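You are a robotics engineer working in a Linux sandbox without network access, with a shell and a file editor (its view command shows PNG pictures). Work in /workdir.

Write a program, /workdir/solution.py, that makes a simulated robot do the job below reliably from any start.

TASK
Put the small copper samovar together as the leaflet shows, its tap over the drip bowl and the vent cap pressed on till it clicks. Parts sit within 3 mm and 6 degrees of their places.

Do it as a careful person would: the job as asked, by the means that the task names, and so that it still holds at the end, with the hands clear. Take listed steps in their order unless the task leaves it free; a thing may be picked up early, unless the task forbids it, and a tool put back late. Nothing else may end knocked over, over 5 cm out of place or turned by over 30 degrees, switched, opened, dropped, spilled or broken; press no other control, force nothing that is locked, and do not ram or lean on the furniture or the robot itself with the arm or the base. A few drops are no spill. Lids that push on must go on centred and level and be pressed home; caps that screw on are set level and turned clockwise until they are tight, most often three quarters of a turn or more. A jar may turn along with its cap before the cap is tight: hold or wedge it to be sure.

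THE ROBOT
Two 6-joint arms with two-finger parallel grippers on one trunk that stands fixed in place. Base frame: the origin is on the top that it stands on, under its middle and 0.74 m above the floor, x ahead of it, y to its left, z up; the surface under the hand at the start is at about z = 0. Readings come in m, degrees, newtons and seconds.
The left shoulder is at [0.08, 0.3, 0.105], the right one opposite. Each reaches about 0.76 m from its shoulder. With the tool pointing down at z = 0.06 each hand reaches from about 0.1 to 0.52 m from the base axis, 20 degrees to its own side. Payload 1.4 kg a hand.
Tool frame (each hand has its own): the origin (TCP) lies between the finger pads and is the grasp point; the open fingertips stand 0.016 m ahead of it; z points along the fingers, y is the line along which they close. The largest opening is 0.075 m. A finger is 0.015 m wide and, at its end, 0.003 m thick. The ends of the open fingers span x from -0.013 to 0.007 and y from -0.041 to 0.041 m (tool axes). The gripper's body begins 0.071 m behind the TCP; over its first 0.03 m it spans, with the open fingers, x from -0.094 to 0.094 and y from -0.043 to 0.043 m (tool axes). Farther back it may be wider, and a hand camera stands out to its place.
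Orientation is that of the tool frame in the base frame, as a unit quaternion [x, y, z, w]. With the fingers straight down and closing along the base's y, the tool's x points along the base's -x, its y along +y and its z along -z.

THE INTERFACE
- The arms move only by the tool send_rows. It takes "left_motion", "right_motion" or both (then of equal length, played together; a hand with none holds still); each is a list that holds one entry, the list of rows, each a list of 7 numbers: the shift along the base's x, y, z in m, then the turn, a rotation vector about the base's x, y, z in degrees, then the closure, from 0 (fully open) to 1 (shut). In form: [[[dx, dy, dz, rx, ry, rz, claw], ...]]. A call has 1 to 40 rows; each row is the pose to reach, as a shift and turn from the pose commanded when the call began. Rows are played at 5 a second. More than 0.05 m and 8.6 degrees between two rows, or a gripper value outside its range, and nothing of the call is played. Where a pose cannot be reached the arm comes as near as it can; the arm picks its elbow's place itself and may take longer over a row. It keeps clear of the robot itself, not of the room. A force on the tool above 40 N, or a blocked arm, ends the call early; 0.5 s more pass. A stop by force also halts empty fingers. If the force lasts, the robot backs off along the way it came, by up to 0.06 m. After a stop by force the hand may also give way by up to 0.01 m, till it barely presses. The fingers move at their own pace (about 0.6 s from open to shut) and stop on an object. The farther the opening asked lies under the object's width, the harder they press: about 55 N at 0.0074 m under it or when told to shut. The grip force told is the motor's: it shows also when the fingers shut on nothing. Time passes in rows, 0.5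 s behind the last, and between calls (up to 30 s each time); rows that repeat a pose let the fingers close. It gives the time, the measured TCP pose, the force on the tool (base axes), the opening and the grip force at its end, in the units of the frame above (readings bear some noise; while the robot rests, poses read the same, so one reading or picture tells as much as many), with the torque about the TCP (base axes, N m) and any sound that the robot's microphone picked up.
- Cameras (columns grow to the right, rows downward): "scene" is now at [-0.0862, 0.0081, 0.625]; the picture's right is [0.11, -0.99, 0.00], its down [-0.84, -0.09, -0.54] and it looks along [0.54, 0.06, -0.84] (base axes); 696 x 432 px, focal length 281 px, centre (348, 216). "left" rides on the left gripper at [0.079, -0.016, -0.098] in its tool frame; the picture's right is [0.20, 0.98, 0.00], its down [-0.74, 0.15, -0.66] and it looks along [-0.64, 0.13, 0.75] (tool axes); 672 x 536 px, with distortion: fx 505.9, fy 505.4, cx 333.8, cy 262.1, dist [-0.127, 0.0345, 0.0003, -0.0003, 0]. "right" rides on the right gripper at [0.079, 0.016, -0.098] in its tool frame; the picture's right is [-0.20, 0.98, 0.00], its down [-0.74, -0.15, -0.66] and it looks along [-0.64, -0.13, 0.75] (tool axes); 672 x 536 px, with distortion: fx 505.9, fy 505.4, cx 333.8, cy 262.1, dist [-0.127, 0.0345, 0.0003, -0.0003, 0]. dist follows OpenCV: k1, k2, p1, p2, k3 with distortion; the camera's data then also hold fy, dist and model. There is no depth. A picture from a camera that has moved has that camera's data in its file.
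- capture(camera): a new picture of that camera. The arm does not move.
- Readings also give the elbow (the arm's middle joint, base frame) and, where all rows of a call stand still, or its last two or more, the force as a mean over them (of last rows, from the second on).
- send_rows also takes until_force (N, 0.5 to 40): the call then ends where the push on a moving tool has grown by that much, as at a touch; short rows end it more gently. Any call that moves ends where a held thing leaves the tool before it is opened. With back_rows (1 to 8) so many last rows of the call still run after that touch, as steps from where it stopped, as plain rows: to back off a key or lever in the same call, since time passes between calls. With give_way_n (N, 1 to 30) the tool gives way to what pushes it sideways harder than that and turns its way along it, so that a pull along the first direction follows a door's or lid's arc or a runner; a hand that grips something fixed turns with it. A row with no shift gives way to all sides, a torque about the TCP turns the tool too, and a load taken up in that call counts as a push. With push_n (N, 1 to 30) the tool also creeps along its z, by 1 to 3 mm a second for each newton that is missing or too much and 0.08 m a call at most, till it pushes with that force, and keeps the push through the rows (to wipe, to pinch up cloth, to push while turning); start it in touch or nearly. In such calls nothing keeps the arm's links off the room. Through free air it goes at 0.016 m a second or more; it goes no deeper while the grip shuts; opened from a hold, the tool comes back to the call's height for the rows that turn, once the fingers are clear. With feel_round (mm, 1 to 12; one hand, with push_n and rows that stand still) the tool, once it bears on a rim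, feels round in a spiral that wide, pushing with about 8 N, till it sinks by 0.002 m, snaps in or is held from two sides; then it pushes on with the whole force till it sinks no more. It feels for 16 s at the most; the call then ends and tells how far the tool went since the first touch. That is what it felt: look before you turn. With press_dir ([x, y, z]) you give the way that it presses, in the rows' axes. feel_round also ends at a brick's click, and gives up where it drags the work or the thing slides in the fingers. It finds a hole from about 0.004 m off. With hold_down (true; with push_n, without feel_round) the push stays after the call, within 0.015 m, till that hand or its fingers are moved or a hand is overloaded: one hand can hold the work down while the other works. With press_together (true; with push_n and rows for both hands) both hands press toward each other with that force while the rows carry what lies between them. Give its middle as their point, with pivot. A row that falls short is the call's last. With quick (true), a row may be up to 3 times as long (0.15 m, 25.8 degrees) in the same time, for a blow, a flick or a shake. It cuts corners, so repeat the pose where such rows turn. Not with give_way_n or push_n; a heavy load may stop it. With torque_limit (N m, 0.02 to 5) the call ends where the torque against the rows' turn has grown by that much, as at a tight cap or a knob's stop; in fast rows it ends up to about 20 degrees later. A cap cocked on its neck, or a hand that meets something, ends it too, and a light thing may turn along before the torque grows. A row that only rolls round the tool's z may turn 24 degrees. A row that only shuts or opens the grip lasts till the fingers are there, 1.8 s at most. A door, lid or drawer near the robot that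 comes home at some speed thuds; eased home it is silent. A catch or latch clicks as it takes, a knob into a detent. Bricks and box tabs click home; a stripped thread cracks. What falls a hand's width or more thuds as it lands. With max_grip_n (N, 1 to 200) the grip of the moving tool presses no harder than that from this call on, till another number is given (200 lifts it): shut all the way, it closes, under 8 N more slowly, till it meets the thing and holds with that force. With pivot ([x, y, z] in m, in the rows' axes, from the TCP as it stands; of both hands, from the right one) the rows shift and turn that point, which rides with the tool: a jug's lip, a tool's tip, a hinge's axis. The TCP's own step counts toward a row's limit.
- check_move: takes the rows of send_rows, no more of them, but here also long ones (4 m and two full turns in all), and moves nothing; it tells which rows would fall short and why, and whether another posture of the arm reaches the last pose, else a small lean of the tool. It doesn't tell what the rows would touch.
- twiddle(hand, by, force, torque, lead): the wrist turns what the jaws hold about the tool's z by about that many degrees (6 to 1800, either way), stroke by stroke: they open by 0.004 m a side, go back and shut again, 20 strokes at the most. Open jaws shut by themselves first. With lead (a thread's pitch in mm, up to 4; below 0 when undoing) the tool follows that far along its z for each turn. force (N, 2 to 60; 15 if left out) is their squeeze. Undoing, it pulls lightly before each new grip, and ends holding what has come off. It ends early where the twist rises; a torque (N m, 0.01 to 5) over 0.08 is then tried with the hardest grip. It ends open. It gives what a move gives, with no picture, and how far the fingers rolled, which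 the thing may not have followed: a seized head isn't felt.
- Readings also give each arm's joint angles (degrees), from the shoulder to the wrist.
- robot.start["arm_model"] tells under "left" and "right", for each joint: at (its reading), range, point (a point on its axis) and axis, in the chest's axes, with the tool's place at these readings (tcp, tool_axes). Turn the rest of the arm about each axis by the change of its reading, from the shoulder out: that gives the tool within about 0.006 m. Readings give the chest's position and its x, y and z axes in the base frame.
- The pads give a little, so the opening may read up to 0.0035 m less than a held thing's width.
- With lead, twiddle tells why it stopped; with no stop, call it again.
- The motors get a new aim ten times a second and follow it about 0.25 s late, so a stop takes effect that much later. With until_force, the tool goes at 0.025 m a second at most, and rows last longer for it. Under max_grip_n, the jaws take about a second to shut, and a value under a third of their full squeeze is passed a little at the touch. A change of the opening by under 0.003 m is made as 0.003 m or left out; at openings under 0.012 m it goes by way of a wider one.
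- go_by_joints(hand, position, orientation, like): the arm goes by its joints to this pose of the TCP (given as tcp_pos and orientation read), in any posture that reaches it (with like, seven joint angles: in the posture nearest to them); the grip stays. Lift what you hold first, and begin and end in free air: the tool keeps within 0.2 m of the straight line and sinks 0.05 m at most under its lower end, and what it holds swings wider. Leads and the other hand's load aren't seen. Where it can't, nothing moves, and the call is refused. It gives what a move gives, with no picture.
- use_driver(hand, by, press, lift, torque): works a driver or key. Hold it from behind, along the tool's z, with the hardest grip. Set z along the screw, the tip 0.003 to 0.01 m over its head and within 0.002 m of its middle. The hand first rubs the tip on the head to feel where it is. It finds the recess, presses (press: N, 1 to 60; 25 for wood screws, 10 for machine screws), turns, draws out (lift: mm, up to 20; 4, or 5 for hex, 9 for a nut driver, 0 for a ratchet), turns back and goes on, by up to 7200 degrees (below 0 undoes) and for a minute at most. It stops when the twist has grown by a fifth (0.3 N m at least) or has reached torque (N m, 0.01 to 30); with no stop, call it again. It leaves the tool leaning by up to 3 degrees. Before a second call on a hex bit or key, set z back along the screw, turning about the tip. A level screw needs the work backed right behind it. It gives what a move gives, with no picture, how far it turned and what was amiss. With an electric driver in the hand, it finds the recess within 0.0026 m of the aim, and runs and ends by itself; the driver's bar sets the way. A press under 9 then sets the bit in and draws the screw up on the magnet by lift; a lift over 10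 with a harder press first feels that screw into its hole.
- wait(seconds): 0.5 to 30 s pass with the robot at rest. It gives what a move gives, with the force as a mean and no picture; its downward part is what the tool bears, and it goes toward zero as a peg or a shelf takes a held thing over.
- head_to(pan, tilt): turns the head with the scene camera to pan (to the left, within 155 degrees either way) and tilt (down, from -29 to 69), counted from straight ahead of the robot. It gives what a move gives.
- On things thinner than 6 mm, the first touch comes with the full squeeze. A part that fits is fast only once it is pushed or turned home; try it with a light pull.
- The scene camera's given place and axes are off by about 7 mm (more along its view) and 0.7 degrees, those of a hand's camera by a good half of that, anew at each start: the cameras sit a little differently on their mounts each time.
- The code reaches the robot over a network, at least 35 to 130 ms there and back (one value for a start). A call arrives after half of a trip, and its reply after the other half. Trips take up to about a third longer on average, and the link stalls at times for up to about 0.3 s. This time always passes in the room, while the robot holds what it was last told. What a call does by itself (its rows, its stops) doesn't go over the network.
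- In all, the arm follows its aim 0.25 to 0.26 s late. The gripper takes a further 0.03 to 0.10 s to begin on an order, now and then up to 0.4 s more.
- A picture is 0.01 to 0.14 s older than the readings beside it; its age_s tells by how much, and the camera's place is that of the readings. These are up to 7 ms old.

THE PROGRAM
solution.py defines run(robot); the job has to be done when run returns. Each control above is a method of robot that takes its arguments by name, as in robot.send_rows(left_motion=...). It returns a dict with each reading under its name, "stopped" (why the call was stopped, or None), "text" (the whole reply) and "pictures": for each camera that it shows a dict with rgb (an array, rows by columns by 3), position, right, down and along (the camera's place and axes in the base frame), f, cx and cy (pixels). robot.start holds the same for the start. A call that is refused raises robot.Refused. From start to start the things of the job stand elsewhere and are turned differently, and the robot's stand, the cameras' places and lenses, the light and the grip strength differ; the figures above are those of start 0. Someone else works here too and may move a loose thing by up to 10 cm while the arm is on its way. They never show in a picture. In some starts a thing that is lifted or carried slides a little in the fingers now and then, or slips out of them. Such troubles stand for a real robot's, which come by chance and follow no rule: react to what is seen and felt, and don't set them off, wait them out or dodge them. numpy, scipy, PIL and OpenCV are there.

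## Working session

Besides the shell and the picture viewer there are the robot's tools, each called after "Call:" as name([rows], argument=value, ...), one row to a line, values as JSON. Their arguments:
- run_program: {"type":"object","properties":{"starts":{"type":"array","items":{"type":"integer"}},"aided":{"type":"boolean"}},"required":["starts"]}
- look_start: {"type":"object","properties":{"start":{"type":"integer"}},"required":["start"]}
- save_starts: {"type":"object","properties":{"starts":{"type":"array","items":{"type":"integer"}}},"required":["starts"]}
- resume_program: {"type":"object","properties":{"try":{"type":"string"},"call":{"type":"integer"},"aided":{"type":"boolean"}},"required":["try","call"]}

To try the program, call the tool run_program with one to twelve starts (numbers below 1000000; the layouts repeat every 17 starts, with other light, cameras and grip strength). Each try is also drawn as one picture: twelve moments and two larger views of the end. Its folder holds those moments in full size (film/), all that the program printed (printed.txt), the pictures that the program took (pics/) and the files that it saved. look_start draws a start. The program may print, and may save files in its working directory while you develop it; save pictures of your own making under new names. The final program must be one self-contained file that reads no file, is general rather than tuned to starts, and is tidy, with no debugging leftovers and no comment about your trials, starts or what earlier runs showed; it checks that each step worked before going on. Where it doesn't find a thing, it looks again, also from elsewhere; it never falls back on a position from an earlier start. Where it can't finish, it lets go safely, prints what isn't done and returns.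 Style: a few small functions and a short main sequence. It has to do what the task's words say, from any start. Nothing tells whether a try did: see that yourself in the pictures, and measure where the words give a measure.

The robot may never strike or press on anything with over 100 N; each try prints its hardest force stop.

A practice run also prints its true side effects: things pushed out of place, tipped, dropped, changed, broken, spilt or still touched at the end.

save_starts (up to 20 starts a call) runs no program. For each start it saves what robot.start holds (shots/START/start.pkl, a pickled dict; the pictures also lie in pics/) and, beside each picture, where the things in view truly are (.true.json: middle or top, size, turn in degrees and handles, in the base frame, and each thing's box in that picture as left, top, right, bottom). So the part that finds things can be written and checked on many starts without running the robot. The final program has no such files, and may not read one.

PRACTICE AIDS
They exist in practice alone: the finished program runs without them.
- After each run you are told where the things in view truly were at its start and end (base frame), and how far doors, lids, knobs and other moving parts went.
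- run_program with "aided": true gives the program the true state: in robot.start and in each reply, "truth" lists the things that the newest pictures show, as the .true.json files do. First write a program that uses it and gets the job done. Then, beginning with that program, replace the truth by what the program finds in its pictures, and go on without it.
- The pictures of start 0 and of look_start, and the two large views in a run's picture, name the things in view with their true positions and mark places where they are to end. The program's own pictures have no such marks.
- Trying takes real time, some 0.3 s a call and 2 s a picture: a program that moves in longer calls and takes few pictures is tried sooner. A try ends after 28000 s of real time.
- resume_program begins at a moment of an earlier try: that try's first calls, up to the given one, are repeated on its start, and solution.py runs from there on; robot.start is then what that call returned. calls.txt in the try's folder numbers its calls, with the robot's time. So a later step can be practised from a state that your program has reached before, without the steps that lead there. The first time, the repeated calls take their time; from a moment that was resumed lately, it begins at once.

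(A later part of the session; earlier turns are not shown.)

```bash
cd /workdir; cat src/3_vision.py src/4_survey.py
```

```text
# ---------------------------------------------------------------- fitting models to pictures

# The share of an outline that meets edges, the log odds for that, the pose, what the edges tell of it, the turn taken.
Fit = namedtuple('Fit', 'score merit T told turn')


class View:
    """A picture with its lens and its edges."""
    COUNT, SHARP, WORTH = 60, .7, 2

    def __init__(self, picture):
        self.rgb = np.asarray(picture['rgb'], np.float32)
        self.size = np.array(self.rgb.shape[1::-1])
        self.f = np.array([picture['f'], picture.get('fy', picture['f'])])
        self.centre = np.array([picture['cx'], picture['cy']])
        self.dist = np.array(picture.get('dist', np.zeros(5)), float)
        axes = np.c_[picture['right'], picture['down'], picture['along']]
        self.T = pose(picture['position'], Rotation.from_matrix(axes).as_matrix())
        smooth = cv2.GaussianBlur(16 * np.sqrt(self.rgb + 10), (0, 0), .8)
        self.gx, self.gy = cv2.Sobel(smooth, -1, 1, 0, scale=.125), cv2.Sobel(smooth, -1, 0, 1, scale=.125)
        self.bearings = np.array([self.evidence(a) for a in np.arange(8) * np.pi / 8])

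    def evidence(self, angle):
        """A half-size map of the edges that face this way, less what clutter alone would give."""
        c, s = np.float32([np.cos(angle), np.sin(angle)])
        across, along = norm(c * self.gx + s * self.gy, axis=-1), norm(c * self.gy - s * self.gx, axis=-1)
        edges = cv2.pyrDown(cv2.dilate(self.sureness(across, along), np.ones((3, 3))))
        return edges - .6 * cv2.blur(edges, (15, 15))

    @staticmethod
    def sureness(across, along):
        clean = np.maximum(across - 2 * along, 0) ** 2
        return clean / (clean + 9)

    def project(self, points):
        x, y = (points[:, :2] / np.maximum(points[:, 2:], .01)).T
        k1, k2, p1, p2, k3 = self.dist
        r2 = np.minimum(x * x + y * y, 1.5)
        g = 1 + r2 * (k1 + r2 * (k2 + r2 * k3)) + 2 * (p1 * y + p2 * x)
        return np.c_[x * g + p2 * r2, y * g + p1 * r2] * self.f + self.centre

    def shows(self, points):
        px = self.project(points)
        return ((px > 3) & (px < self.size - 4)).all(1) & (points[:, 2] > .02)

    def outline(self, solids, T, screens=(), gap=4):
        """The visible lines of solids at T (camera frame), as points and directions about gap pixels apart."""
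        eye = inv(T)[:3, 3]
        points, ways = (np.vstack(x) for x in zip(*(s.edges(eye, gap * norm(eye) / self.f[0]) for s in solids)))
        keep = self.shows(apply(T, points))
        for others, at in [(solids, T), *screens]:
            back = inv(at)
            keep[keep] = ~hidden(others, back[:3, 3], apply(back @ T, points[keep]))
        return points[keep], ways[keep]

    def share(self, solids, T, screens):
        """How much of the outline the screens leave in view."""
        return len(self.outline(solids, T, screens)[0]) / max(len(self.outline(solids, T)[0]), 1)

    def trace(self, T, points, ways):
        """The pixels of outline points, and the normals there."""
        px = self.project(apply(T, points))
        tangent = unit(self.project(apply(T, points + 1e-4 * ways)) - px)
        return px, tangent[:, ::-1] * [1, -1]

    def rates(self, T, points, normals):
        """How many pixels the points move along their normals for a twist of the solid."""
        seen = apply(T, points)
        g = normals * self.f / seen[:, 2:]
        g = np.c_[g, -(g * seen[:, :2]).sum(1) / seen[:, 2]] @ T[:3, :3]
        return np.c_[g, np.cross(points, g)]

    def snap(self, px, normals, sigma):
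        """The way along each normal to the likeliest edge, and a weight for it."""
        steps = np.arange(-int(2.5 * sigma + 2), int(2.5 * sigma + 2) + 1)
        at = np.float32(px[:, None] + steps[:, None] * normals[:, None])
        gx, gy = (cv2.remap(g, at[..., 0], at[..., 1], cv2.INTER_LINEAR) for g in (self.gx, self.gy))
        nx, ny = normals.T[..., None, None]
        across, along = norm(gx * nx + gy * ny, axis=-1), norm(gy * nx - gx * ny, axis=-1)
        a, b, c = across[:, :-2], across[:, 1:-1], across[:, 2:]
        way = steps[1:-1] + np.clip(.5 * (a - c) / np.minimum(a - 2 * b + c, -1e-6), -1, 1)
        weight = ((b >= a) & (b > c)) * self.sureness(b, along[:, 1:-1]) * np.exp(-.5 * (way / sigma) ** 2)
        best = np.arange(len(px)), weight.argmax(1)
        return way[best], weight[best]

    def slide(self, px, normals, reach):
        """How well an outline meets the edges for each shift within reach pixels, and those shifts."""
        r = int(reach / 2) + 1
        maps = np.pad(self.bearings, ((0, 0), (r, r), (r, r)))
        facing = np.round(np.arctan2(normals[:, 1], normals[:, 0]) * 8 / np.pi).astype(int) % 8
        total = sum(maps[k, v:v + 2 * r + 1, u:u + 2 * r + 1] for (u, v), k in zip(np.int32(px / 2 + .5), facing))
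        return total / (len(px) + 10), 2 * np.stack(np.meshgrid(*[np.arange(-r, r + 1)] * 2), -1)

    def refine(self, solids, T, guess, stiffness, screens):
        """Pulls the outline onto the edges, against a spring toward the guess. Near points count as one."""
        for i, sigma in enumerate((3, 3, 2, 2, 1.3, 1.3, 1, 1)):
            if i % 3 == 0:
                points, ways = self.outline(solids, T, screens)
            if len(points) < 15:
                return Fit(0., -np.inf, T, 0 * stiffness, None)
            px, normals = self.trace(T, points, ways)
            way, weight = self.snap(px, normals, sigma)
            J, count = self.rates(T, points, normals), 1 / (1 / len(points) + 1 / self.COUNT)
            pull = J.T * weight * count / len(points) / (self.SHARP * sigma) ** 2
            T = T @ nudge(np.linalg.solve(pull @ J + stiffness, pull @ way - stiffness @ twist(inv(guess) @ T)))
        score, miss = weight.sum() / (len(weight) + 5), twist(inv(guess) @ T)
        return Fit(score, self.WORTH * count * (score - .3) - miss @ stiffness @ miss / 2, T, pull @ J, None)

    def hunches(self, solids, middle, guess, cov, screens):
        """Rough poses at which the outline meets edges, each with a score."""
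        seen = apply(guess, middle)[0]
        ray, far = unit(seen) @ guess[:3, :3], norm(seen)
        J = np.r_[self.rates(guess, np.array([middle, middle]), np.eye(2)), [np.r_[ray, np.cross(middle, ray)]]]
        S = J @ cov @ J.T
        gain, layers = cov @ J.T @ inv(S), int(50 * S[2, 2] ** .5 / far + .5)
        rarity = inv(S + np.diag([2, 2, (.02 * far) ** 2]))
        for depth in np.arange(-layers, layers + 1) * .04 * far:
            T = guess @ nudge(gain @ [0, 0, depth])
            points, ways = self.outline(solids, T, screens, 6)
            if len(points) >= 10:
                score, moves = self.slide(*self.trace(T, points, ways), 3.5 * max(S[0, 0], S[1, 1]) ** .5 + 2)
                moves = np.dstack([moves, np.full(score.shape, depth)])
                score = score - .004 * (moves @ rarity * moves).sum(-1)
                peaks = score >= cv2.dilate(score, np.ones((5, 5)))
                for k in np.argsort(-score[peaks])[:3]:
                    yield score[peaks][k], guess @ nudge(gain @ moves[peaks][k])

    def facing(self, solids, T, screens, angles=np.arange(90) * 4 * DEG):
        """The turn about its axis at which the smaller solids on a body meet edges best, and by what margin."""
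        turns, scores = turn(Z, angles), []
        for other in T @ turns:
            points, ways = self.outline(solids[1:], other, [*screens, (solids[:1], T)], 3)
            scores.append((self.snap(*self.trace(other, points, ways), 2)[1] - .35).sum() if len(points) else 0)
        best = np.argmax(scores)
        rivals = np.cos(angles - angles[best]) < np.cos(np.ptp(angles) / 16)
        return turns[best], scores[best] - np.max(scores, where=rivals, initial=0)

    def locate(self, solids, middle, guess, cov, screens=(), turns=np.eye(4)[None], tries=4):
        """The best fit near the guess, or near the guess after one of the turns; with the turn that it took."""
        found = []
        for other in turns:
            back = adjoint(inv(other))
            start, doubt = guess @ other, back @ cov @ back.T
            found += [(score, T, start, inv(doubt), other)
                      for score, T in self.hunches(solids, middle, start, doubt, screens)]
        found = [(1, guess, guess, inv(cov), np.eye(4))] + sorted(found, key=lambda f: -f[0])[:tries]
        return max([self.refine(solids, *f[1:4], screens)._replace(turn=f[4]) for f in found], key=lambda f: f.merit)


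# ---------------------------------------------------------------- searching by colour

CELL = 2.5 * MM
GRID = np.stack(np.meshgrid(np.arange(-.02, .64, CELL), np.arange(-.75, .75, CELL), [0.], indexing='ij'), -1)[:, :, 0]
TRAY_SIZE, TRAY_SHADE, TABLE_REACH = np.array([.33, .62]), np.array([-.8, -.51, -.54]), .53


def ramp(value, zero, one):
    return np.clip((value - zero) / (one - zero), 0, 1)


class Survey:
    """The tints in an eye's last picture, laid out over the table."""

    def __init__(self, eye, tray=None):
        self.view, self.back = eye.view, inv(eye.camera(eye.error))
        logs = np.log(cv2.GaussianBlur(self.view.rgb, (0, 0), .6) + 8)
        ground = self.lay_out(logs, 12 * MM)
        self.tray = self.find_tray(ground) if tray is None else tray
        local = apply(inv(self.tray), GRID)[..., :2]
        self.on_table = (local[..., 0] < .21) & (abs(local[..., 1]) < TABLE_REACH)
        shade = (abs(local) < TRAY_SIZE / 2).all(-1)[..., None] * TRAY_SHADE
        ground = (ground - shade)[self.on_table & (ground[..., 0] > 0)]
        r, g, b = np.float32(logs - np.median(ground if len(ground) else logs[0], 0)).transpose(2, 0, 1)
        bright, warm, green = (r + g + b) / 3, r - b, g - (r + b) / 2
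        plain = ramp(green, .1, .05)
        self.tints = {'warm': ramp(warm, .25, .5), 'brass': ramp(warm, .15, .4) * ramp(green, .08, .14),
                      'blue': plain * ramp(warm, -.2, -.4),
                      'pale': plain * ramp(warm, -.02, -.08) * ramp(bright, -1.1, -.65),
                      'dark': plain * ramp(abs(warm), .2, .1) * ramp(bright, -.35, -.6)}

    def lay_out(self, image, height):
        seen = apply(self.back, GRID.reshape(-1, 3) + [0, 0, height])
        px = np.where(self.view.shows(seen)[:, None], self.view.project(seen), -9).reshape(len(GRID), -1, 2)
        return cv2.remap(image, np.float32(px), None, cv2.INTER_LINEAR)

    @staticmethod
    def find_tray(ground):
        ground = ground - np.median(ground[ground[..., 0] > 0], 0)
        green = cv2.morphologyEx(np.uint8(ground[..., 1:].min(-1) - ground[..., 0] > .13), cv2.MORPH_OPEN, np.ones((7, 7)))
        count, labels, stats, _ = cv2.connectedComponentsWithStats(green)
        if count < 2:
            raise Trouble('the tray is nowhere to be seen')
        middle, _, angle = cv2.minAreaRect(np.int32(np.argwhere(labels == 1 + stats[1:, 4].argmax())))
        return pose(GRID[0, 0] + CELL * np.r_[middle, 0]) @ turn(Z, ((angle + 45) % 90 - 45) * DEG)

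    def cover(self, points, radii, tints=None):
        """Leaves balls of those radii round the points out of the search for those tints, or for all."""
        seen, mask = apply(self.back, points), np.ones(self.view.size[::-1], np.uint8)
        sizes = radii * self.view.f[0] * norm(seen, axis=1) / np.maximum(seen[:, 2], .05) ** 2
        for px, size in zip(self.view.project(seen)[seen[:, 2] > .05], sizes[seen[:, 2] > .05]):
            cv2.circle(mask, (round(px[0]), round(px[1])), int(size + 1), 0, -1)
        for tint in tints or self.tints:
            self.tints[tint] *= mask

    def blobs(self, part, count):
        """The best places for the part by its tint: how well each stands out, and where it is."""
        tint, radius, height = part.mark
        plan = self.lay_out(self.tints[tint], height + TRAY_FLOOR / 2)
        near, far = (cv2.GaussianBlur(plan, (0, 0), k * radius / CELL) for k in (.55, 1.1))
        score = 2 * (near - far)
        peaks = (score >= cv2.dilate(score, np.ones((int(radius / CELL) * 2 + 1,) * 2)))
        peaks &= self.on_table & (score > .2)
        return [(score[peaks][k], GRID[peaks][k]) for k in np.argsort(-score[peaks])[:count]]

    def tinted(self, part, T):
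        """How much of the part's tint shows where it would be at T (camera frame)."""
        tint, radius, height = part.mark
        disc = np.vstack([ring(r, radius / 4) * r for r in radius * np.array([.25, .55, .85])])
        px = self.view.project(apply(T, np.array([0, 0, height])) + disc @ self.back[:3, :3].T)
        return cv2.remap(self.tints[tint], np.float32(px[None]), None, cv2.INTER_LINEAR).mean()
```

```bash
cd /workdir; cat src/4_z_arm.py src/5_belief.py
```

```text
# ---------------------------------------------------------------- the robot

LOW, HIGH = np.array([[-148, -88, 28, -88, -75, -118], [148, 118, 175, 88, 75, 118]]) * DEG
FINGER = [(12.7, -6, 5.9, .1, 2.8), (-14.3, -26.9, 6, .1, 7.5), (-49, -57.4, 7, 5.7, 21.2), (-71, -75, 8, 2, 24)]
TRUNK = [Lathe([(0, 0), (55, 0), (55, 20), (35, 70), (0, 70)]), *tube(30, (0, 0, 0), (-150, 0, 600))]
PEDESTAL = [Lathe([(0, 0), (55, 0), (55, 150), (0, 150)]), box((-40, 40), (-105, 105), (0, 12))]


def finger_solids(gap):
    """Both fingers in the tool frame; FINGER lists cross sections as z, x from and to, y from and to."""
    return [Block([(x, side * (y + gap / MM / 2), z) for z, *span in sections for x in span[:2] for y in span[2:]])
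            for side in (1, -1) for sections in (FINGER[:2], FINGER[1:])]


def hand_balls(gap, side):
    """Centres and radii of balls that fill the fingers, and with some margin the gripper and its camera."""
    balls = [(x, y, -91, 31, 0) for x in (-76, -40, -4) for y in (-42, 0, 42)]
    balls += [(-44, 0, -125, 45, 0), (-44, 0, -166, 45, 0), (25, 0, -115, 24, 0), (55, 8 * side, -108, 24, 0),
              (82, 16 * side, -103, 27, 0)]
    for x, z, r in ((-26, -22, 7), (-38, -34, 11), (-50, -44, 11), (-63, -53, 12), (-82, -62, 17)):
        balls += [(x, way * r, z, r, way) for way in (1, -1)]
    for z in (14, 9, 3, -4, -13, -24, -38, -54):
        x0, x1, y0, y1 = (np.interp(-z, [-s[0] for s in FINGER], [s[k] for s in FINGER]) for k in range(1, 5))
        r = (y1 - y0) / 2
        balls += [(x, way * (y0 + r), z, r, way) for x in np.linspace(x0 + r, x1 - r, 4) for way in (1, -1)]
    balls = np.array(balls)
    return balls[:, :3] * MM + np.multiply.outer(gap, balls[:, 4:] * [0, .5, 0]), balls[:, 3] * MM


def rates(function, error):
    """How the pose that the function gives twists with each entry of the error."""
    return twist(inv(function(error)) @ function(error + 1e-6 * np.eye(len(error)))).T / 1e-6


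class Head:
    """The scene camera, and how far it lies from its given place."""

    def __init__(self, robot):
        self.robot, self.error, self.doubt = robot, np.zeros(6), spread(np.r_[5, 5, 9], .6)

    def picture(self):
        self.view = View(self.robot.capture(camera='scene')['pictures']['scene'])

    def camera(self, error):
        return self.view.T @ nudge(error)


class Arm:
    """An arm with its gripper and camera.

    Its error holds the joints' zero offsets and twists of the tool (a drift that changes with the posture), of the
    camera's mount and of the arm's stand.
    """
    DRIFT = spread(.5, .12)

    def __init__(self, robot, name):
        self.robot, self.name, self.side = robot, name, -1 if name == 'left' else 1
        self.base = shift(*robot.start['arm_model'][name]['point'][0][:2])
        self.error = np.zeros(24)
        self.doubt = block_diag(np.diag(np.r_[1.2, .8, .8, 3.5, 1.5, 2] * DEG) ** 2, self.DRIFT,
                                spread(np.r_[4, 4, 5], .3), spread(np.r_[8, 4, 4], np.r_[.4, .8, .4]))
        self.sounds = ''
        self.note(robot.start)
        self.aim, self.gap, self.load, self.span, self.way_out = self.reading, WIDEST, None, 0, None
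        self.mount = inv(self.reading) @ View(robot.start['pictures'][name]).T
        self.q_seen = self.q

    def note(self, reply):
        self.reply, self.opening = reply, reply[self.name + '_opening']
        self.sounds += str(reply.get('heard') or '')
        self.reading = pose(reply[self.name + '_tcp_pos'],
                            Rotation.from_quat(reply[self.name + '_orientation']).as_matrix())
        self.q = self.solve(self.reading)

    def frames(self, q):
        """The poses of the upper arm, the forearm, the wrist and the tool."""
        upper = self.base @ turn(Z, q[..., 0]) @ shift(.02, 0, .105) @ turn(Y, q[..., 1])
        fore = upper @ shift(z=.264) @ turn(Y, q[..., 2])
        wrist = fore @ shift(-.06, 0, .245) @ turn(Y, q[..., 3])
        return upper, fore, wrist, wrist @ shift(z=.074) @ turn(X, q[..., 4]) @ turn(Z, q[..., 5]) @ shift(.044, 0, .1663)

    def solve(self, T):
        """The joint angles for a tool pose; where it is too far off, the elbow comes out below its range."""
        W = inv(self.base) @ T @ shift(-.044, 0, -.1663)
        yaw = np.arctan2(W[..., 1, 3], W[..., 0, 3])
        W = turn(Z, -yaw) @ W
        lean = np.arctan2(W[..., 0, 2], W[..., 2, 2]) % (2 * np.pi)
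        r, z = W[..., 0, 3] - .02 - .074 * np.sin(lean), W[..., 2, 3] - .105 - .074 * np.cos(lean)
        upper, fore = .264, np.hypot(.06, .245)
        bend = np.arccos(np.clip((r * r + z * z - upper ** 2 - fore ** 2) / (2 * upper * fore), -1, 1))
        shoulder = np.arctan2(r, z) - np.arctan2(fore * np.sin(bend), upper + fore * np.cos(bend))
        elbow = bend + np.arctan2(.06, .245)
        return np.stack([yaw, shoulder, elbow, lean - shoulder - elbow, -np.arcsin(np.clip(W[..., 1, 2], -1, 1)),
                         np.arctan2(W[..., 1, 0], W[..., 1, 1])], -1)

    def tool(self, error=None, q=None):
        """Where the tool truly is."""
        error, q = self.error if error is None else error, self.q if q is None else q
        stand = self.base @ nudge(error[..., 18:]) @ inv(self.base)
        return stand @ self.frames(q + error[..., :6])[3] @ nudge(error[..., 6:12])

    where = tool

    def joints(self, T):
        """The joint readings at which the tool truly is at T."""
        stand = self.base @ nudge(self.error[18:]) @ inv(self.base)
        return self.solve(inv(stand) @ T @ inv(nudge(self.error[6:12]))) - self.error[:6]

    def camera(self, error):
        return self.tool(error) @ self.mount @ nudge(error[..., 12:18])

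    def picture(self):
        self.view = View(self.robot.capture(camera=self.name)['pictures'][self.name])
        self.q = self.solve(pose(self.reading[:3, 3], (self.view.T @ inv(self.mount))[:3, :3]))

    def balls(self, q, gap):
        """Centres and radii of balls round the hand and the links, and the hand's distance from the upper arm."""
        upper, fore, wrist, _ = self.frames(q + self.error[:6])
        centres, radii = hand_balls(gap, self.side)
        centres = apply(self.tool(q=q), centres)
        local = apply(inv(upper), centres)
        local[..., 2] -= np.clip(local[..., 2], 0, .264)
        links = [apply(fore, np.array([[0, 0, 0], [-.04, 0, .06], [-.06, 0, .12], [-.06, 0, .18], [-.06, 0, .245]])),
                 apply(wrist, np.array([[.04, 0, .074]])), apply(upper, np.array([[0, 0, .15], [0, 0, .21]]))]
        return (np.concatenate([centres, *links], -2), np.r_[radii, [.05] * 8],
                (norm(local, axis=-1) - radii).min(-1) - .05)

    def play(self, poses, rest=1, **options):
        """Sends the tool through poses as the readings count them."""
        claw = float(np.clip(1 - self.gap / WIDEST, 0, 1))
        poses = [*poses, *[poses[-1]] * rest]
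        for first in range(0, len(poses), 20):
            part = np.array(poses[first:first + 20])
            rows = np.c_[part[:, :3, 3] - self.aim[:3, 3], twist(part @ inv(self.aim))[:, 3:] / DEG, [claw] * len(part)]
            try:
                self.note(self.robot.send_rows(**{self.name + '_motion': [rows.tolist()]}, **options))
            except self.robot.Refused as refusal:
                raise Trouble(refusal)
            self.aim = part[-1]
            if self.reply['stopped']:
                self.aim = self.reading
                raise Trouble(self.reply['stopped'])
            if 'out of reach' in self.reply['text'] and norm((self.aim - self.reading)[:3, 3]) > .02:
                self.aim = self.reading
                raise Trouble(f'the {self.name} arm fell short')

    def swing(self, *postures):
        """Goes straight in the joints from one posture to the next."""
        if norm((self.aim - self.reading)[:3, 3]) > 9 * MM:
            self.aim = self.reading
        poses, last = [], self.solve(self.aim)
        for q in postures:
            way = self.frames(np.linspace(last, q, 50))[3]
            steps = twist(inv(way[:-1]) @ way[1:])
            rows = int(49 * max(norm(steps[:, :3], axis=1).max() / .04, norm(steps[:, 3:], axis=1).max() / .13)) + 1
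            poses += [*self.frames(np.linspace(last, q, rows + 1)[1:])[3], way[-1]]
            last = q
        self.play(poses, rest=2)

    def steer(self, T, step=.02, **options):
        """Takes the tool straight to where it truly is at T, allowing for how far it now lags its aim."""
        want = self.frames(self.joints(T))[3]
        way = np.r_[want[:3, 3] - self.reading[:3, 3], twist(want @ inv(self.frames(self.q)[3]))[3:]]
        rows = int(max(norm(way[:3]) / step, norm(way[3:]) / .1)) + 1
        moves = nudge(np.linspace(0 * way, way, rows + 1)[1:])
        self.play(pose(self.aim[:3, 3] + moves[:, :3, 3], moves[:, :3, :3] @ self.aim[:3, :3]), **options)

    def move(self, way, **options):
        self.steer(pose(way) @ self.tool(), **options)

    def withdraw(self):
        """Leaves a tight place in a straight line."""
        T, self.way_out = self.way_out, None
        if T is not None:
            self.steer(T, step=.015)

    def holds(self):
        return abs(self.opening + 1.5 * MM - self.span) < 3.5 * MM

    def grip(self, gap, **options):
        self.gap = gap
        self.play([self.aim], rest=2, **options)


# ---------------------------------------------------------------- knowing where things are

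class Belief:
    """A Kalman filter over the cameras' errors and the parts' poses."""
    FOUND = .4

    def __init__(self, eyes, parts):
        self.eyes, self.parts = eyes, parts
        self.cov = block_diag(*[member.doubt for member in eyes + parts])
        first = 0
        for member in eyes + parts:
            member.slot = slice(first, first + len(member.doubt))
            first = member.slot.stop

    def select(self, member):
        return np.eye(len(self.cov))[member.slot]

    def sway(self, thing):
        """How the pose of a tool or a part twists with the state."""
        if isinstance(thing, Arm):
            return rates(thing.tool, thing.error) @ self.select(thing)
        return self.select(thing) + (adjoint(inv(thing.T)) @ self.sway(thing.base) if thing.base else 0)

    def loosen(self, part, cov):
        self.cov[part.slot, part.slot] += cov

    def forget(self, part, T, cov, base=None):
        part.T, part.base, self.cov[part.slot], self.cov[:, part.slot] = T, base, 0, 0
        self.loosen(part, cov)

    def restate(self, part, T, H):
        F = np.eye(len(self.cov))
        F[part.slot] = H
        part.T, self.cov = T, F @ self.cov @ F.T

    def spot(self, eye, part, seen, cov):
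        """The part lies loose at seen in the camera's frame, give or take cov."""
        H = adjoint(inv(seen)) @ rates(eye.camera, eye.error) @ self.select(eye)
        self.restate(part, eye.camera(eye.error) @ seen, H)
        self.loosen(part, cov)
        part.base = None

    def rebase(self, part, base):
        T = inv(base.where()) @ part.where() if base else part.where()
        self.restate(part, T, self.sway(part) - (adjoint(inv(T)) @ self.sway(base) if base else 0))
        part.base = base

    def correct(self, H, before, after, miss):
        """Takes in that H times the state, with covariance before, came out at miss with covariance after."""
        gain = self.cov @ H.T @ inv(before)
        self.cov -= gain @ (before - after) @ gain.T
        self.cov = (self.cov + self.cov.T) / 2
        step = gain @ miss
        for eye in self.eyes:
            eye.error += step[eye.slot]
        for part in self.parts:
            if part.T is not None:
                part.T = part.T @ nudge(step[part.slot])

    def assume(self, part, points, axis, level, mm):
        """Those points of the part lie at that level along an axis of its base, unless the pictures speak against it."""
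        across = part.T[axis, :3] + 0 * points
        H, miss = np.c_[across, np.cross(points, across)] @ self.select(part), level - apply(part.T, points)[:, axis]
        S = H @ self.cov @ H.T + np.eye(len(points)) * (mm * MM) ** 2
        if fits := miss @ inv(S) @ miss < 25:
            self.correct(H, S, 0 * S, miss)
        return fits

    def wander(self, arm):
        """The drift is lost, little by little, as the posture changes."""
        kept = np.exp(-norm(arm.q - arm.q_seen) / (40 * DEG))
        drift = slice(arm.slot.start + 6, arm.slot.start + 12)
        arm.q_seen = arm.q
        arm.error[6:12] *= kept
        self.cov[drift] *= kept
        self.cov[:, drift] *= kept
        self.cov[drift, drift] += (1 - kept ** 2) * arm.DRIFT

    def expect(self, eye, part):
        """The part's pose in the camera's frame, how that twists with the state, and its covariance."""
        guess = inv(eye.camera(eye.error)) @ part.where()
        H = self.sway(part) - adjoint(inv(guess)) @ rates(eye.camera, eye.error) @ self.select(eye)
        depth = np.r_[apply(guess, part.middle)[0] @ guess[:3, :3], 0, 0, 0] * .1 * MM / part.radius
        about = adjoint(pose(part.middle))
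        blur = np.outer(depth, depth) + about @ spread(.12, .15 * MM / part.radius / DEG) @ about.T
        return guess, H, H @ self.cov @ H.T + blur

    def screens(self, eye, part):
        """What may hide the part from that camera."""
        back = inv(eye.camera(eye.error))
        screens = []
        if isinstance(eye, Arm):
            screens.append((finger_solids(eye.opening) + [box((-95, 28), (-90, 90), (-72, -90))], back @ eye.tool()))
        ray = apply(back @ part.where(), part.middle)[0]
        for other in self.parts:
            if other is not part and other.known:
                at = back @ other.where()
                middle = apply(at, other.middle)[0]
                nearest = ray * np.clip(middle @ ray / (ray @ ray), 0, 1)
                if norm(middle - nearest) < 1.3 * (other.radius + part.radius):
                    screens.append((other.solids, at))
        return screens

    def see(self, eye, part, strays=(), turns=np.eye(4)[None]):
        """Fits the part to the eye's last picture.

        Only if it fits clearly better that way, it is taken to have turned by one of the turns, and the strays
        (pairs of a part and a covariance) to have moved.
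        """
        def stray():
            return sum(H[:, other.slot] @ cov @ H[:, other.slot].T for other, cov in strays)

        screens, (guess, H, S) = self.screens(eye, part), self.expect(eye, part)
        fit = eye.view.locate(part.solids, part.middle, guess, S, screens, tries=2)
        if strays:
            far = eye.view.locate(part.solids, part.middle, guess, S + stray(), screens, turns)
            if far.score > max(fit.score + .03, self.FOUND) and far.merit > fit.merit + 6:
                fit = far
                self.restate(part, part.T @ fit.turn, adjoint(inv(fit.turn)) @ self.select(part))
                for other, cov in strays:
                    self.loosen(other, cov)
                guess, H, S = self.expect(eye, part)
        if fit.score > self.FOUND:
            self.correct(H, S, inv(fit.told + inv(S)), twist(inv(guess) @ fit.T))
        return fit.score > self.FOUND

    def see_fingers(self, arm):
        """The fingers show where the camera sits on the hand."""
        at = shift(z=-20 * MM)
        solids = [Block(apply(inv(at), block.corners) / MM) for block in finger_solids(arm.opening)]
        guess = inv(arm.mount @ nudge(arm.error[12:18])) @ at
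        H = -adjoint(inv(guess)) @ self.select(arm)[12:18]
        S = H @ self.cov @ H.T + spread(.25, .3)
        fit = arm.view.locate(solids, np.zeros(3), guess, S, tries=8)
        if fit.score > self.FOUND:
            self.correct(H, S, inv(fit.told + inv(S)), twist(inv(guess) @ fit.T))
```

```bash
cd /workdir; cat src/6_plan.py src/7_eyes.py
```

```text
# ---------------------------------------------------------------- choosing grips and ways

BACK = 65 * MM
REGRIP = 6.


class Planner:
    """Rates postures against everything that stands about."""

    def __init__(self, arms, parts):
        self.arms, self.parts, self.tray = arms, parts, None
        self.furniture = furniture()
        self.fixed = np.vstack([cloud(TRUNK, 8 * MM)] + [apply(arm.base, cloud(PEDESTAL, 8 * MM)) for arm in arms])

    def floor(self, p):
        """The height of the tray or the table there."""
        return TRAY_FLOOR * (abs(apply(inv(self.tray), p[:3])[0, :2]) < (.16, .305)).all()

    def obstacles(self, without=None, mover=None, later=False):
        """All that stands about; if later, also the parts that will have been put on before the one left out."""
        points = [self.fixed, apply(self.tray, self.furniture)]
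        gone = [p for p in self.parts if p is without or p.held or not p.known]
        points += [apply(p.where(), p.cloud) for p in self.parts if (p.parent if p.fast else p) not in gone]
        if later:
            points += [apply(p.home(), p.cloud) for p in self.parts[:self.parts.index(without)] if not p.seated]
        for arm in self.arms:
            if mover and arm is not mover:
                centres, radii, _ = arm.balls(arm.q, arm.opening)
                points += [centres + np.outer(radii + .03, way) for way in unit(np.array([*np.ndindex(3, 3, 3)]) - 1.)]
                points += [apply(arm.load.where(), arm.load.cloud)] if arm.load not in (None, without) else []
        return cKDTree(np.vstack(points), balanced_tree=False)

    @staticmethod
    def room(arm, q, gap, tree, load=None):
        """How far the arm, and what it carries, keeps from everything in these postures, up to 30 mm."""
        centres, radii, room = arm.balls(q, gap)
        if load:
            centres = np.concatenate([centres, apply(arm.tool(q=q) @ load.T, load.sparse)], -2)
            radii = np.r_[radii, np.zeros(len(load.sparse))]
        for group in (radii < .015, radii >= .015):
            near = tree.query(centres[..., group, :], eps=.1, distance_upper_bound=.03 + radii[group].max())[0]
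            room = np.minimum(room, (np.minimum(near, centres[..., group, 2]) - radii[group]).min(-1))
        return np.minimum(room, .03)

    def rate(self, arm, stations, gap, tree):
        """The cost of passing through each row of tool poses; infinite where one is out of reach or blocked."""
        q = arm.joints(stations)
        slack = np.minimum(q - LOW, HIGH - q).min((-1, -2))
        cost, reached = np.full(slack.shape, np.inf), (slack > 2 * DEG) & (np.ptp(q[..., 5], axis=-1) < 1)
        if reached.any():
            q = q[reached]
            room = self.room(arm, q, np.broadcast_to(gap, cost.shape)[reached, None], tree)
            sight = apply(stations[reached, 0], np.linspace((0, 0, 10 * MM), arm.mount[:3, 3], 20)[3:14])
            blind = tree.query(sight, distance_upper_bound=6 * MM)[0].min(-1) < 1
            price = (4 * MM / np.maximum(room, 1e-4)).mean(-1) + 5 * DEG / slack[reached] + 3 * blind
            price += q[:, 0, 4] ** 2 + .2 * q[:, 0, 5] ** 2
            cost[reached] = np.where(room.min(-1) > 1.2 * MM, price, np.inf)
        return cost

    @staticmethod
    def rise(part, T):
        """How far the part goes straight up from T before it may travel."""
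        near_home = norm((T - part.home())[:2, 3]) < 15 * MM
        return max(part.entry + 20 * MM if near_home else 0, 60 * MM - T[2, 3], 25 * MM)

    def rate_grips(self, arm, tools, rise, gap, tree):
        """The cost of coming along the fingers to these tool poses and lifting from there, or the reverse."""
        tools = tools[..., None, :, :]
        stations = [tools @ shift(z=-BACK * np.array([0, .25, .6, 1])), shift(z=rise * np.array([.4, 1])) @ tools]
        return self.rate(arm, np.concatenate(stations, -3), gap, tree)

    def rate_pose(self, part, T, tree):
        """The cost of each hand and grip for the part at T."""
        return np.array([self.rate_grips(arm, T @ part.grips, self.rise(part, T), part.gaps, tree) for arm in self.arms])

    @staticmethod
    def own_fit(part):
        """What each grip costs for the part's own shape."""
        centres, radii = hand_balls(part.gaps[:, None], 0)
        way = part.grips[..., None, :, :] @ shift(z=-BACK * np.array([0, .15, .3, .6]))
        room = (cKDTree(part.cloud).query(apply(way, centres), distance_upper_bound=.05)[0] - radii).min((-1, -2))
        cost = 2 * MM / np.clip(room, 2 * MM, 1) + part.awkward[:, None] + 2 * (part.widths > part.widths[6])
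        return np.where((room > .3 * MM) & (part.widths > 0), cost, np.inf)

    def spots(self, part, tree):
        """Free places to put the part down, spread over the middle of the table, and which turns of it fit there."""
        def room(T, points):
            points = apply(T, np.r_[points, points + [0, 0, .035]])
            return np.minimum(tree.query(points, eps=.1, distance_upper_bound=.04)[0].min(-1), .04)

        grid = np.array([shift(x, y, self.floor(np.r_[x, y, 0]))
                         for x in np.arange(.16, .51, .02) for y in np.arange(-.44, .45, .02)
                         if abs(y - self.tray[1, 3]) < .45])
        free = room(grid, cloud(part.solids[:1], 12 * MM)) - .02 * norm(grid[:, :2, 3] - (.3, 0), axis=1)
        spots = []
        for T in grid[np.argsort(-free)][:(free > 8 * MM).sum()]:
            if len(spots) < 20 and all(norm(T[:2, 3] - other[:2, 3]) > .07 for other in spots):
                spots.append(T)
        spots = np.reshape(spots, (-1, 1, 4, 4))
        if tilt_of(part.where()) > 45 * DEG:
            spots = np.r_[spots[:10], (spots[:4] @ part.sides[::3]).reshape(-1, 1, 4, 4)]
        steady = (tilt_of(spots) < 1) | (np.arange(len(TURNS)) % (len(TURNS) // part.folds) == 0)
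        return spots @ TURNS, steady & (room(spots @ TURNS, part.sparse) > 12 * MM)

    def straight_home(self, part, tree):
        """What it costs to take the part home with each hand and grip."""
        cost = self.rate_pose(part, part.home(), tree)
        return np.tile(cost.reshape(2, len(part.grips), part.folds, -1).min(2), part.folds) + self.own_fit(part)

    def by_spots(self, part, tree):
        """What it costs to get the part home by way of spots: for each hand and grip, and from each of the spots."""
        fit, value, (spots, free) = self.own_fit(part), self.straight_home(part, tree), self.spots(part, tree)
        at = np.array([self.rate_pose(part, T, tree) for T in spots[:, 0]])
        at = np.stack([np.roll(at, -k, -1) for k in range(len(HEADINGS))], 1)
        at[~free] = np.inf
        for _ in range(2):
            rest = (at + value).min((2, 3, 4)) + REGRIP
            roundabout = (at + rest[..., None, None, None]).min((0, 1)) + fit
            value = np.minimum(value, roundabout)
        return roundabout, spots, np.where(free, np.minimum(rest, 1e3), np.inf)

    def in_the_way(self, part, due):
        """Whether the part lies loose on the samovar, or will be much harder to take once a wide part is on."""
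        if part.seated or norm((part.T - part.home())[:3, 3]) < 15 * MM:
            return not part.seated
        if due.radius < .08:
            return False
        now, later = ((self.rate_pose(part, part.T, self.obstacles(part, later=later)) + self.own_fit(part)).min()
                      for later in (False, True))
        return later > now + 2

    def choose_grip(self, part, keep=None):
        """The hand and the grip (indices) with which to take the part; keep is favoured."""
        now, later = self.rate_pose(part, part.T, self.obstacles(part)) + part.failed, self.obstacles(part, later=True)
        if keep:
            now[keep] -= 1
        total = now + (self.straight_home(part, later) if self.is_due(part) else np.inf)
        if total.min() > REGRIP + 3:
            total = np.minimum(total, now + self.by_spots(part, later)[0])
        if np.isinf(total.min()):
            raise Trouble(f'no grip reaches the {part.name}')
        return np.unravel_index(total.argmin(), total.shape)

    def is_due(self, part):
        return all(other.done for other in self.parts[:self.parts.index(part)])

    def choose_push(self, part):
        """The hand, and its pose from the part's home, with which the ends of the shut fingers rest on the part."""
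        heading, pitch = (grid.ravel() for grid in np.meshgrid(np.arange(-45, 46, 5) * DEG, np.arange(10, 41, 5) * DEG))
        pushes = pose(2 * part.middle) @ turn(Z, heading) @ turn(Y, np.pi - pitch) @ shift(-4 * MM, 0, -13 * MM)
        stations = (part.home() @ pushes)[:, None] @ shift(z=-BACK * np.array([0, .3, .6, 1]))
        cost = np.array([self.rate(arm, stations, 0., self.obstacles(part)) for arm in self.arms])
        cost += (heading ** 2 + pitch ** 2) / (20 * DEG) ** 2
        if np.isinf(cost.min()):
            raise Trouble(f'no hand can press on the {part.name}')
        hand, push = np.unravel_index(cost.argmin(), cost.shape)
        return self.arms[hand], pushes[push]

    def choose_place(self, part, anywhere):
        """Where to take the held part: home, as a turn from its seat, or else to a spot."""
        arm, tree, home = part.base, self.obstacles(part, later=True), part.home()
        gap = min(arm.span + 10 * MM, WIDEST)
        cost = self.rate_grips(arm, home @ part.turns @ inv(part.T), self.rise(part, home), gap, tree)
        if self.is_due(part) and np.isfinite(cost.min()) and not anywhere:
            return part.turns[cost.argmin()], None
        _, spots, rest = self.by_spots(part, tree)
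        cost = self.rate_grips(arm, spots @ inv(part.T), 55 * MM, gap, tree) + rest
        if np.isinf(cost.min()):
            raise Trouble(f'there is no place to put the {part.name} down')
        return None, spots[np.unravel_index(cost.argmin(), cost.shape)]

    def route(self, arm, goal):
        """Postures that lead the arm to the goal posture through free air."""
        tree, rng = self.obstacles(mover=arm), np.random.default_rng(0)
        gap, ends = max(arm.gap, arm.opening), np.array([arm.q, goal])
        tight = self.room(arm, ends, gap, tree, arm.load)

        def free(q):
            along = norm(arm.tool(q=q)[:, None, :3, 3] - arm.tool(q=ends)[:, :3, 3], axis=-1)
            need = np.minimum((np.minimum(.7 * tight, tight - MM) + .2 * along).min(1), 25 * MM)
            return self.room(arm, q, gap, tree, arm.load) > need

        raised = np.vstack([np.linspace(*ends, 3) + np.array([0, -1, .3, 0, 0, 0]) * k * DEG for k in (6, 14, 28)])
        for count in (0, 30, 120):
            extra = ends[0] + rng.random((count, 1)) * (ends[1] - ends[0])
            extra = np.r_[raised, extra + rng.normal(0, (.3, .4, .4, .4, .15, .2), (count, 6))]
            extra = np.clip(extra, LOW + .05, HIGH - .05)
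            nodes = np.r_[ends, extra[free(extra)]]
            length = norm((nodes[:, None] - nodes) * (2, 2, 1.5, 1, 1, .7), axis=-1) + .1
            for _ in range(count + 30):
                total, before = dijkstra(length, indices=1, return_predecessors=True)
                if np.isinf(total[0]):
                    break
                path = [0]
                while path[-1] != 1:
                    path.append(before[path[-1]])
                blocked = [(a, b) for a, b in zip(path, path[1:])
                           if not free(np.linspace(nodes[a], nodes[b], int(length[a, b] / .04) + 2)).all()]
                if not blocked:
                    return nodes[path[1:]]
                for a, b in blocked:
                    length[a, b] = length[b, a] = np.inf
        raise Trouble(f'the {arm.name} arm finds no free way')


# ---------------------------------------------------------------- moving about and looking

class Watch:
    """Moves the arms through free air and keeps track of the parts."""

    def __init__(self, robot):
        self.robot, self.head, self.arms = robot, Head(robot), [Arm(robot, 'left'), Arm(robot, 'right')]
        self.parts = samovar()
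        self.foot = self.parts[0]
        self.belief, self.planner = Belief([self.head, *self.arms], self.parts), Planner(self.arms, self.parts)

    @staticmethod
    def parking(arm, out=80):
        return np.array([-out * arm.side, 8, 70, 75, 0, 0]) * DEG

    def go(self, arm, q):
        arm.withdraw()
        if abs(arm.q - q).max() > 3 * DEG:
            arm.swing(*self.planner.route(arm, q))

    def park(self, but=None, out=80):
        for arm in self.arms:
            if arm is not but and not arm.load:
                self.go(arm, self.parking(arm, out))

    def travel(self, arm, q):
        self.park(but=arm)
        self.go(arm, q)

    def make_out(self, eye, part):
        """Finds how a part lies of which only the place is roughly known."""
        (guess, _, S), screens = self.belief.expect(eye, part), self.belief.screens(eye, part)
        if part.folds > 1:
            fit, lying = (eye.view.locate(part.solids, part.middle, guess, S, screens, turns, tries=8)
                          for turns in (part.rests, part.sides))
            fit, other, margin = lying if lying.merit > fit.merit + 2 else fit, shift(), np.inf
        else:
            fit = eye.view.locate(part.solids[:1], part.middle, guess, S, screens, tries=6)
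            other, margin = eye.view.facing(part.solids, fit.T, screens) if fit.score > .45 else (None, 0)
        part.flat = False
        part.sure = (fit.score > .45 and margin > 4 and eye.view.share(part.solids, fit.T, screens) > .7
                     and Survey(eye, self.planner.tray).tinted(part, fit.T) > .25)
        if part.sure:
            self.belief.spot(eye, part, fit.T @ other, part.stray(5, 5, 5, 4))
        return part.sure

    def see(self, eye, part, keen):
        """Fits a part to the last picture; if keen, also where it may have slid, been pushed or tipped."""
        if part.held:
            pads = inv(part.T) @ shift(z=8 * MM)
            slide = adjoint(pads) @ spread(np.r_[3, .3, 3], np.r_[1, 4, 1]) @ adjoint(pads).T + part.stray(0, 3, 0, 0)
            turns = pads @ turn(Y, np.array([0, 7, -7, 15, -15, 25, -25]) * DEG) @ inv(pads)
            return self.belief.see(eye, part, [(part, slide)], turns)
        if not part.sure and not self.make_out(eye, part):
            return False
        if not part.flat:
            seen = self.belief.see(eye, part, [(part, part.stray(4, 6, 4, 5))] * keen, part.leans)
        elif part.seated:
            strays = [(self.foot, self.foot.stray(3, 2, 0, 0)), (part, part.stray(0, 3, 0, 0))]
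            seen = self.belief.see(eye, part, strays * keen)
        else:
            seen = self.belief.see(eye, part, [(part, part.stray(6, 8, 0, 0))] * keen)
        if seen and not part.flat and not part.base:
            floor = self.planner.floor(part.T[:, 3])
            if tilt_of(part.T) < 4 * DEG:
                part.flat = self.belief.assume(part, .1 * ring(0, 1), Z, floor, .8)
            elif tilt_of(part.T) > 60 * DEG:
                self.belief.assume(part, part.middle[None], Z, floor + part.lying, .5)
        return seen

    @staticmethod
    def in_view(arm, part):
        points = apply(inv(arm.camera(arm.error)) @ part.where(), part.sparse)
        return (arm.view.shows(points) & (points[:, 2] < .45)).mean()

    def in_sight(self, arm, part):
        """Whether enough of the part should show in the hand's last picture."""
        return arm.view.share(part.solids, self.belief.expect(arm, part)[0], self.belief.screens(arm, part)) > .6

    def look(self, arm, *keen):
        """Takes a picture and fits the parts that it shows, the best known first. Gives those that were found."""
        arm.picture()
        self.belief.wander(arm)
        shown = [part for part in self.parts if part.known
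                 and (part in keen or part is arm.load or self.in_view(arm, part) > (.5 if part.sure else .9))]
        shown.sort(key=lambda part: np.trace(self.belief.expect(arm, part)[2][:3, :3]) / part.radius)
        return [part for part in shown if self.see(arm, part, part in keen)]

    def viewpoints(self, arm, target, radius, count):
        """Postures from which the hand's camera sees a ball: a near one, then others as unlike as can be."""
        tree = self.planner.obstacles(mover=arm)
        swing, pitch, roll, far, aside = np.random.default_rng(0).uniform((-1, 0, -1.4, .19, .1), (1, .8, 1.4, .28, .4),
                                                                          (1200, 5)).T
        way, far = target - arm.base[:3, 3], far + .6 * radius
        R = turn(Z, np.arctan2(way[1], way[0]) + swing) @ turn(Y, np.pi - pitch) @ turn(Z, roll)
        aimed = arm.mount @ shift(0, -np.minimum(aside * far, .48 * far - .7 * radius), far)
        tools = pose(target) @ R @ pose(-aimed[:, :3, 3])
        ray = unit((tools @ arm.mount)[:, None, :3, 3] - target)
        clear = tree.query(target + ray * np.linspace(radius + .02, .18, 14)[:, None], distance_upper_bound=.007)
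        q = arm.joints(tools)
        q = q[(np.minimum(q - LOW, HIGH - q).min(1) > 6 * DEG) & (tools[:, 2, 3] > .1) & np.isinf(clear[0]).all(1)]
        q = q[self.planner.room(arm, q, WIDEST + .04, tree) >= .03]
        chosen = list(norm(q - arm.q, axis=1).argsort()[:min(count, 1)])
        while len(chosen) < min(count, len(q)):
            chosen.append(norm(q[:, None] - q[chosen], axis=-1).min(1).argmax())
        return q[chosen]

    def inspect(self, part, *also):
        """Looks at the part with a free hand, from one side after another until it is seen. Gives all then seen."""
        free = [arm for arm in self.arms if not arm.load]
        for arm in sorted(free, key=lambda arm: norm((arm.tool() - part.where())[:3, 3])):
            self.park(but=arm)
            for q in self.viewpoints(arm, *part.bounds(), 2):
                self.go(arm, q)
                if part in (seen := self.look(arm, part, *also)):
                    return seen
        return []

    def guess(self, eye, parts):
        """Gives each of the parts, the largest first, the likeliest place in the last picture that is still free."""
        survey, greys = Survey(eye, self.planner.tray), ('pale', 'dark', 'blue')
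        survey.cover(self.planner.fixed, 18 * MM, greys)
        for arm in self.arms:
            survey.cover(apply(arm.frames(arm.q)[0], np.linspace((0, 0, 0), (0, 0, .26), 9)), .07, greys)
            if eye is self.head:
                survey.cover(*arm.balls(arm.q, arm.opening)[:2], greys)
        for part in self.parts:
            if part.known and part not in parts:
                survey.cover(apply(part.where(), part.cloud), 4 * MM)
        for part in sorted(reversed(parts), key=lambda part: -round(part.radius, 3)):
            self.lose(part)
            places = []
            for score, at in survey.blobs(part, 5):
                if all(norm((at - decoy)[:2]) > 15 * MM for decoy in part.decoys):
                    T = survey.back @ shift(*at[:2], self.planner.floor(at))
                    if part.radius > .02:
                        cov = part.stray(part.mark[1] / MM / 5 + 1, 0, 3, .7) + spread(0, .01)
                        fit = eye.view.locate(part.solids[:1], part.middle, T, cov, tries=2)
                        score, T = score + 3 * fit.score, fit.T
                    places.append((score, T))
            if places:
                T = max(places, key=lambda place: place[0])[1]
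                other = eye.view.facing(part.solids, T, [])[0] if part.folds == 1 else shift()
                self.belief.forget(part, upright(inv(survey.back) @ T @ other), part.stray(8, 3, 3, 2))
                survey.cover(apply(part.T, part.cloud), 6 * MM)

    def search(self, out=80):
        """Looks over the table with the scene camera. The parts that are known show how that camera sits."""
        self.park(out=out)
        self.head.picture()
        for part in self.parts:
            if part.sure and not part.held and part.radius > .02:
                pushed = [(self.foot, self.foot.stray(30, 8, 0, 0))] if part.seated and part.radius > .05 else []
                self.belief.see(self.head, part, pushed)
        if not any(part.seated for part in self.parts[1:]) and not any(arm.load for arm in self.arms):
            self.planner.tray = Survey(self.head).tray
        self.guess(self.head, [part for part in self.parts if not part.sure])

    def sweep(self, part):
        """Looks for the part over one place after another with the hands' cameras."""
        for x, y in product((.16, .5, .33), self.planner.tray[1, 3] + np.arange(-2, 3) * .2):
            arm = self.arms[int(y < 0)]
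            self.park(but=arm)
            for q in self.viewpoints(arm, np.array([x, y, 0]), .07, 0 if arm.load else 1):
                self.go(arm, q)
                self.look(arm)
                yield self.guess(arm, [part])

    def find(self, part):
        """Takes one likely place after another, until a hand's camera sees the part there."""
        part.decoys = []
        if part.known and part.lying:
            self.belief.forget(part, pose(part.bounds()[0] - part.middle), part.stray(4, 3, 3, 2))
            part.sure = False
        for _ in chain([None], map(self.search, (80, 125, 125, 80)), self.sweep(part)):
            if part.T is not None:
                if self.inspect(part):
                    return
                part.decoys += [part.where()[:3, 3]] * (not part.sure)
                self.lose(part)
        raise Trouble(f'the {part.name} is nowhere to be seen')

    def lose(self, part):
        self.belief.forget(part, None, part.doubt)
        part.sure = part.flat = False

    def get_ready(self):
        """Finds the parts; looks at the foot from several sides show how each arm lies off its readings."""
        for arm in self.arms:
            arm.swing(np.array([0, -18, 92, 76, 0, 0]) * DEG, self.parking(arm))
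            arm.picture()
            self.belief.see_fingers(arm)
        self.robot.head_to(pan=0, tilt=58)
        self.search()
        if self.foot.T is None or not self.see(self.head, self.foot, True):
            self.find(self.foot)
        for arm in self.arms:
            for q in self.viewpoints(arm, *self.foot.bounds(), 5):
                with suppress(Trouble):
                    self.travel(arm, q)
                    self.look(arm, self.foot)
        self.search()
        for part in self.parts:
            if not part.sure:
                with suppress(Trouble):
                    self.find(part)
        self.search()
```

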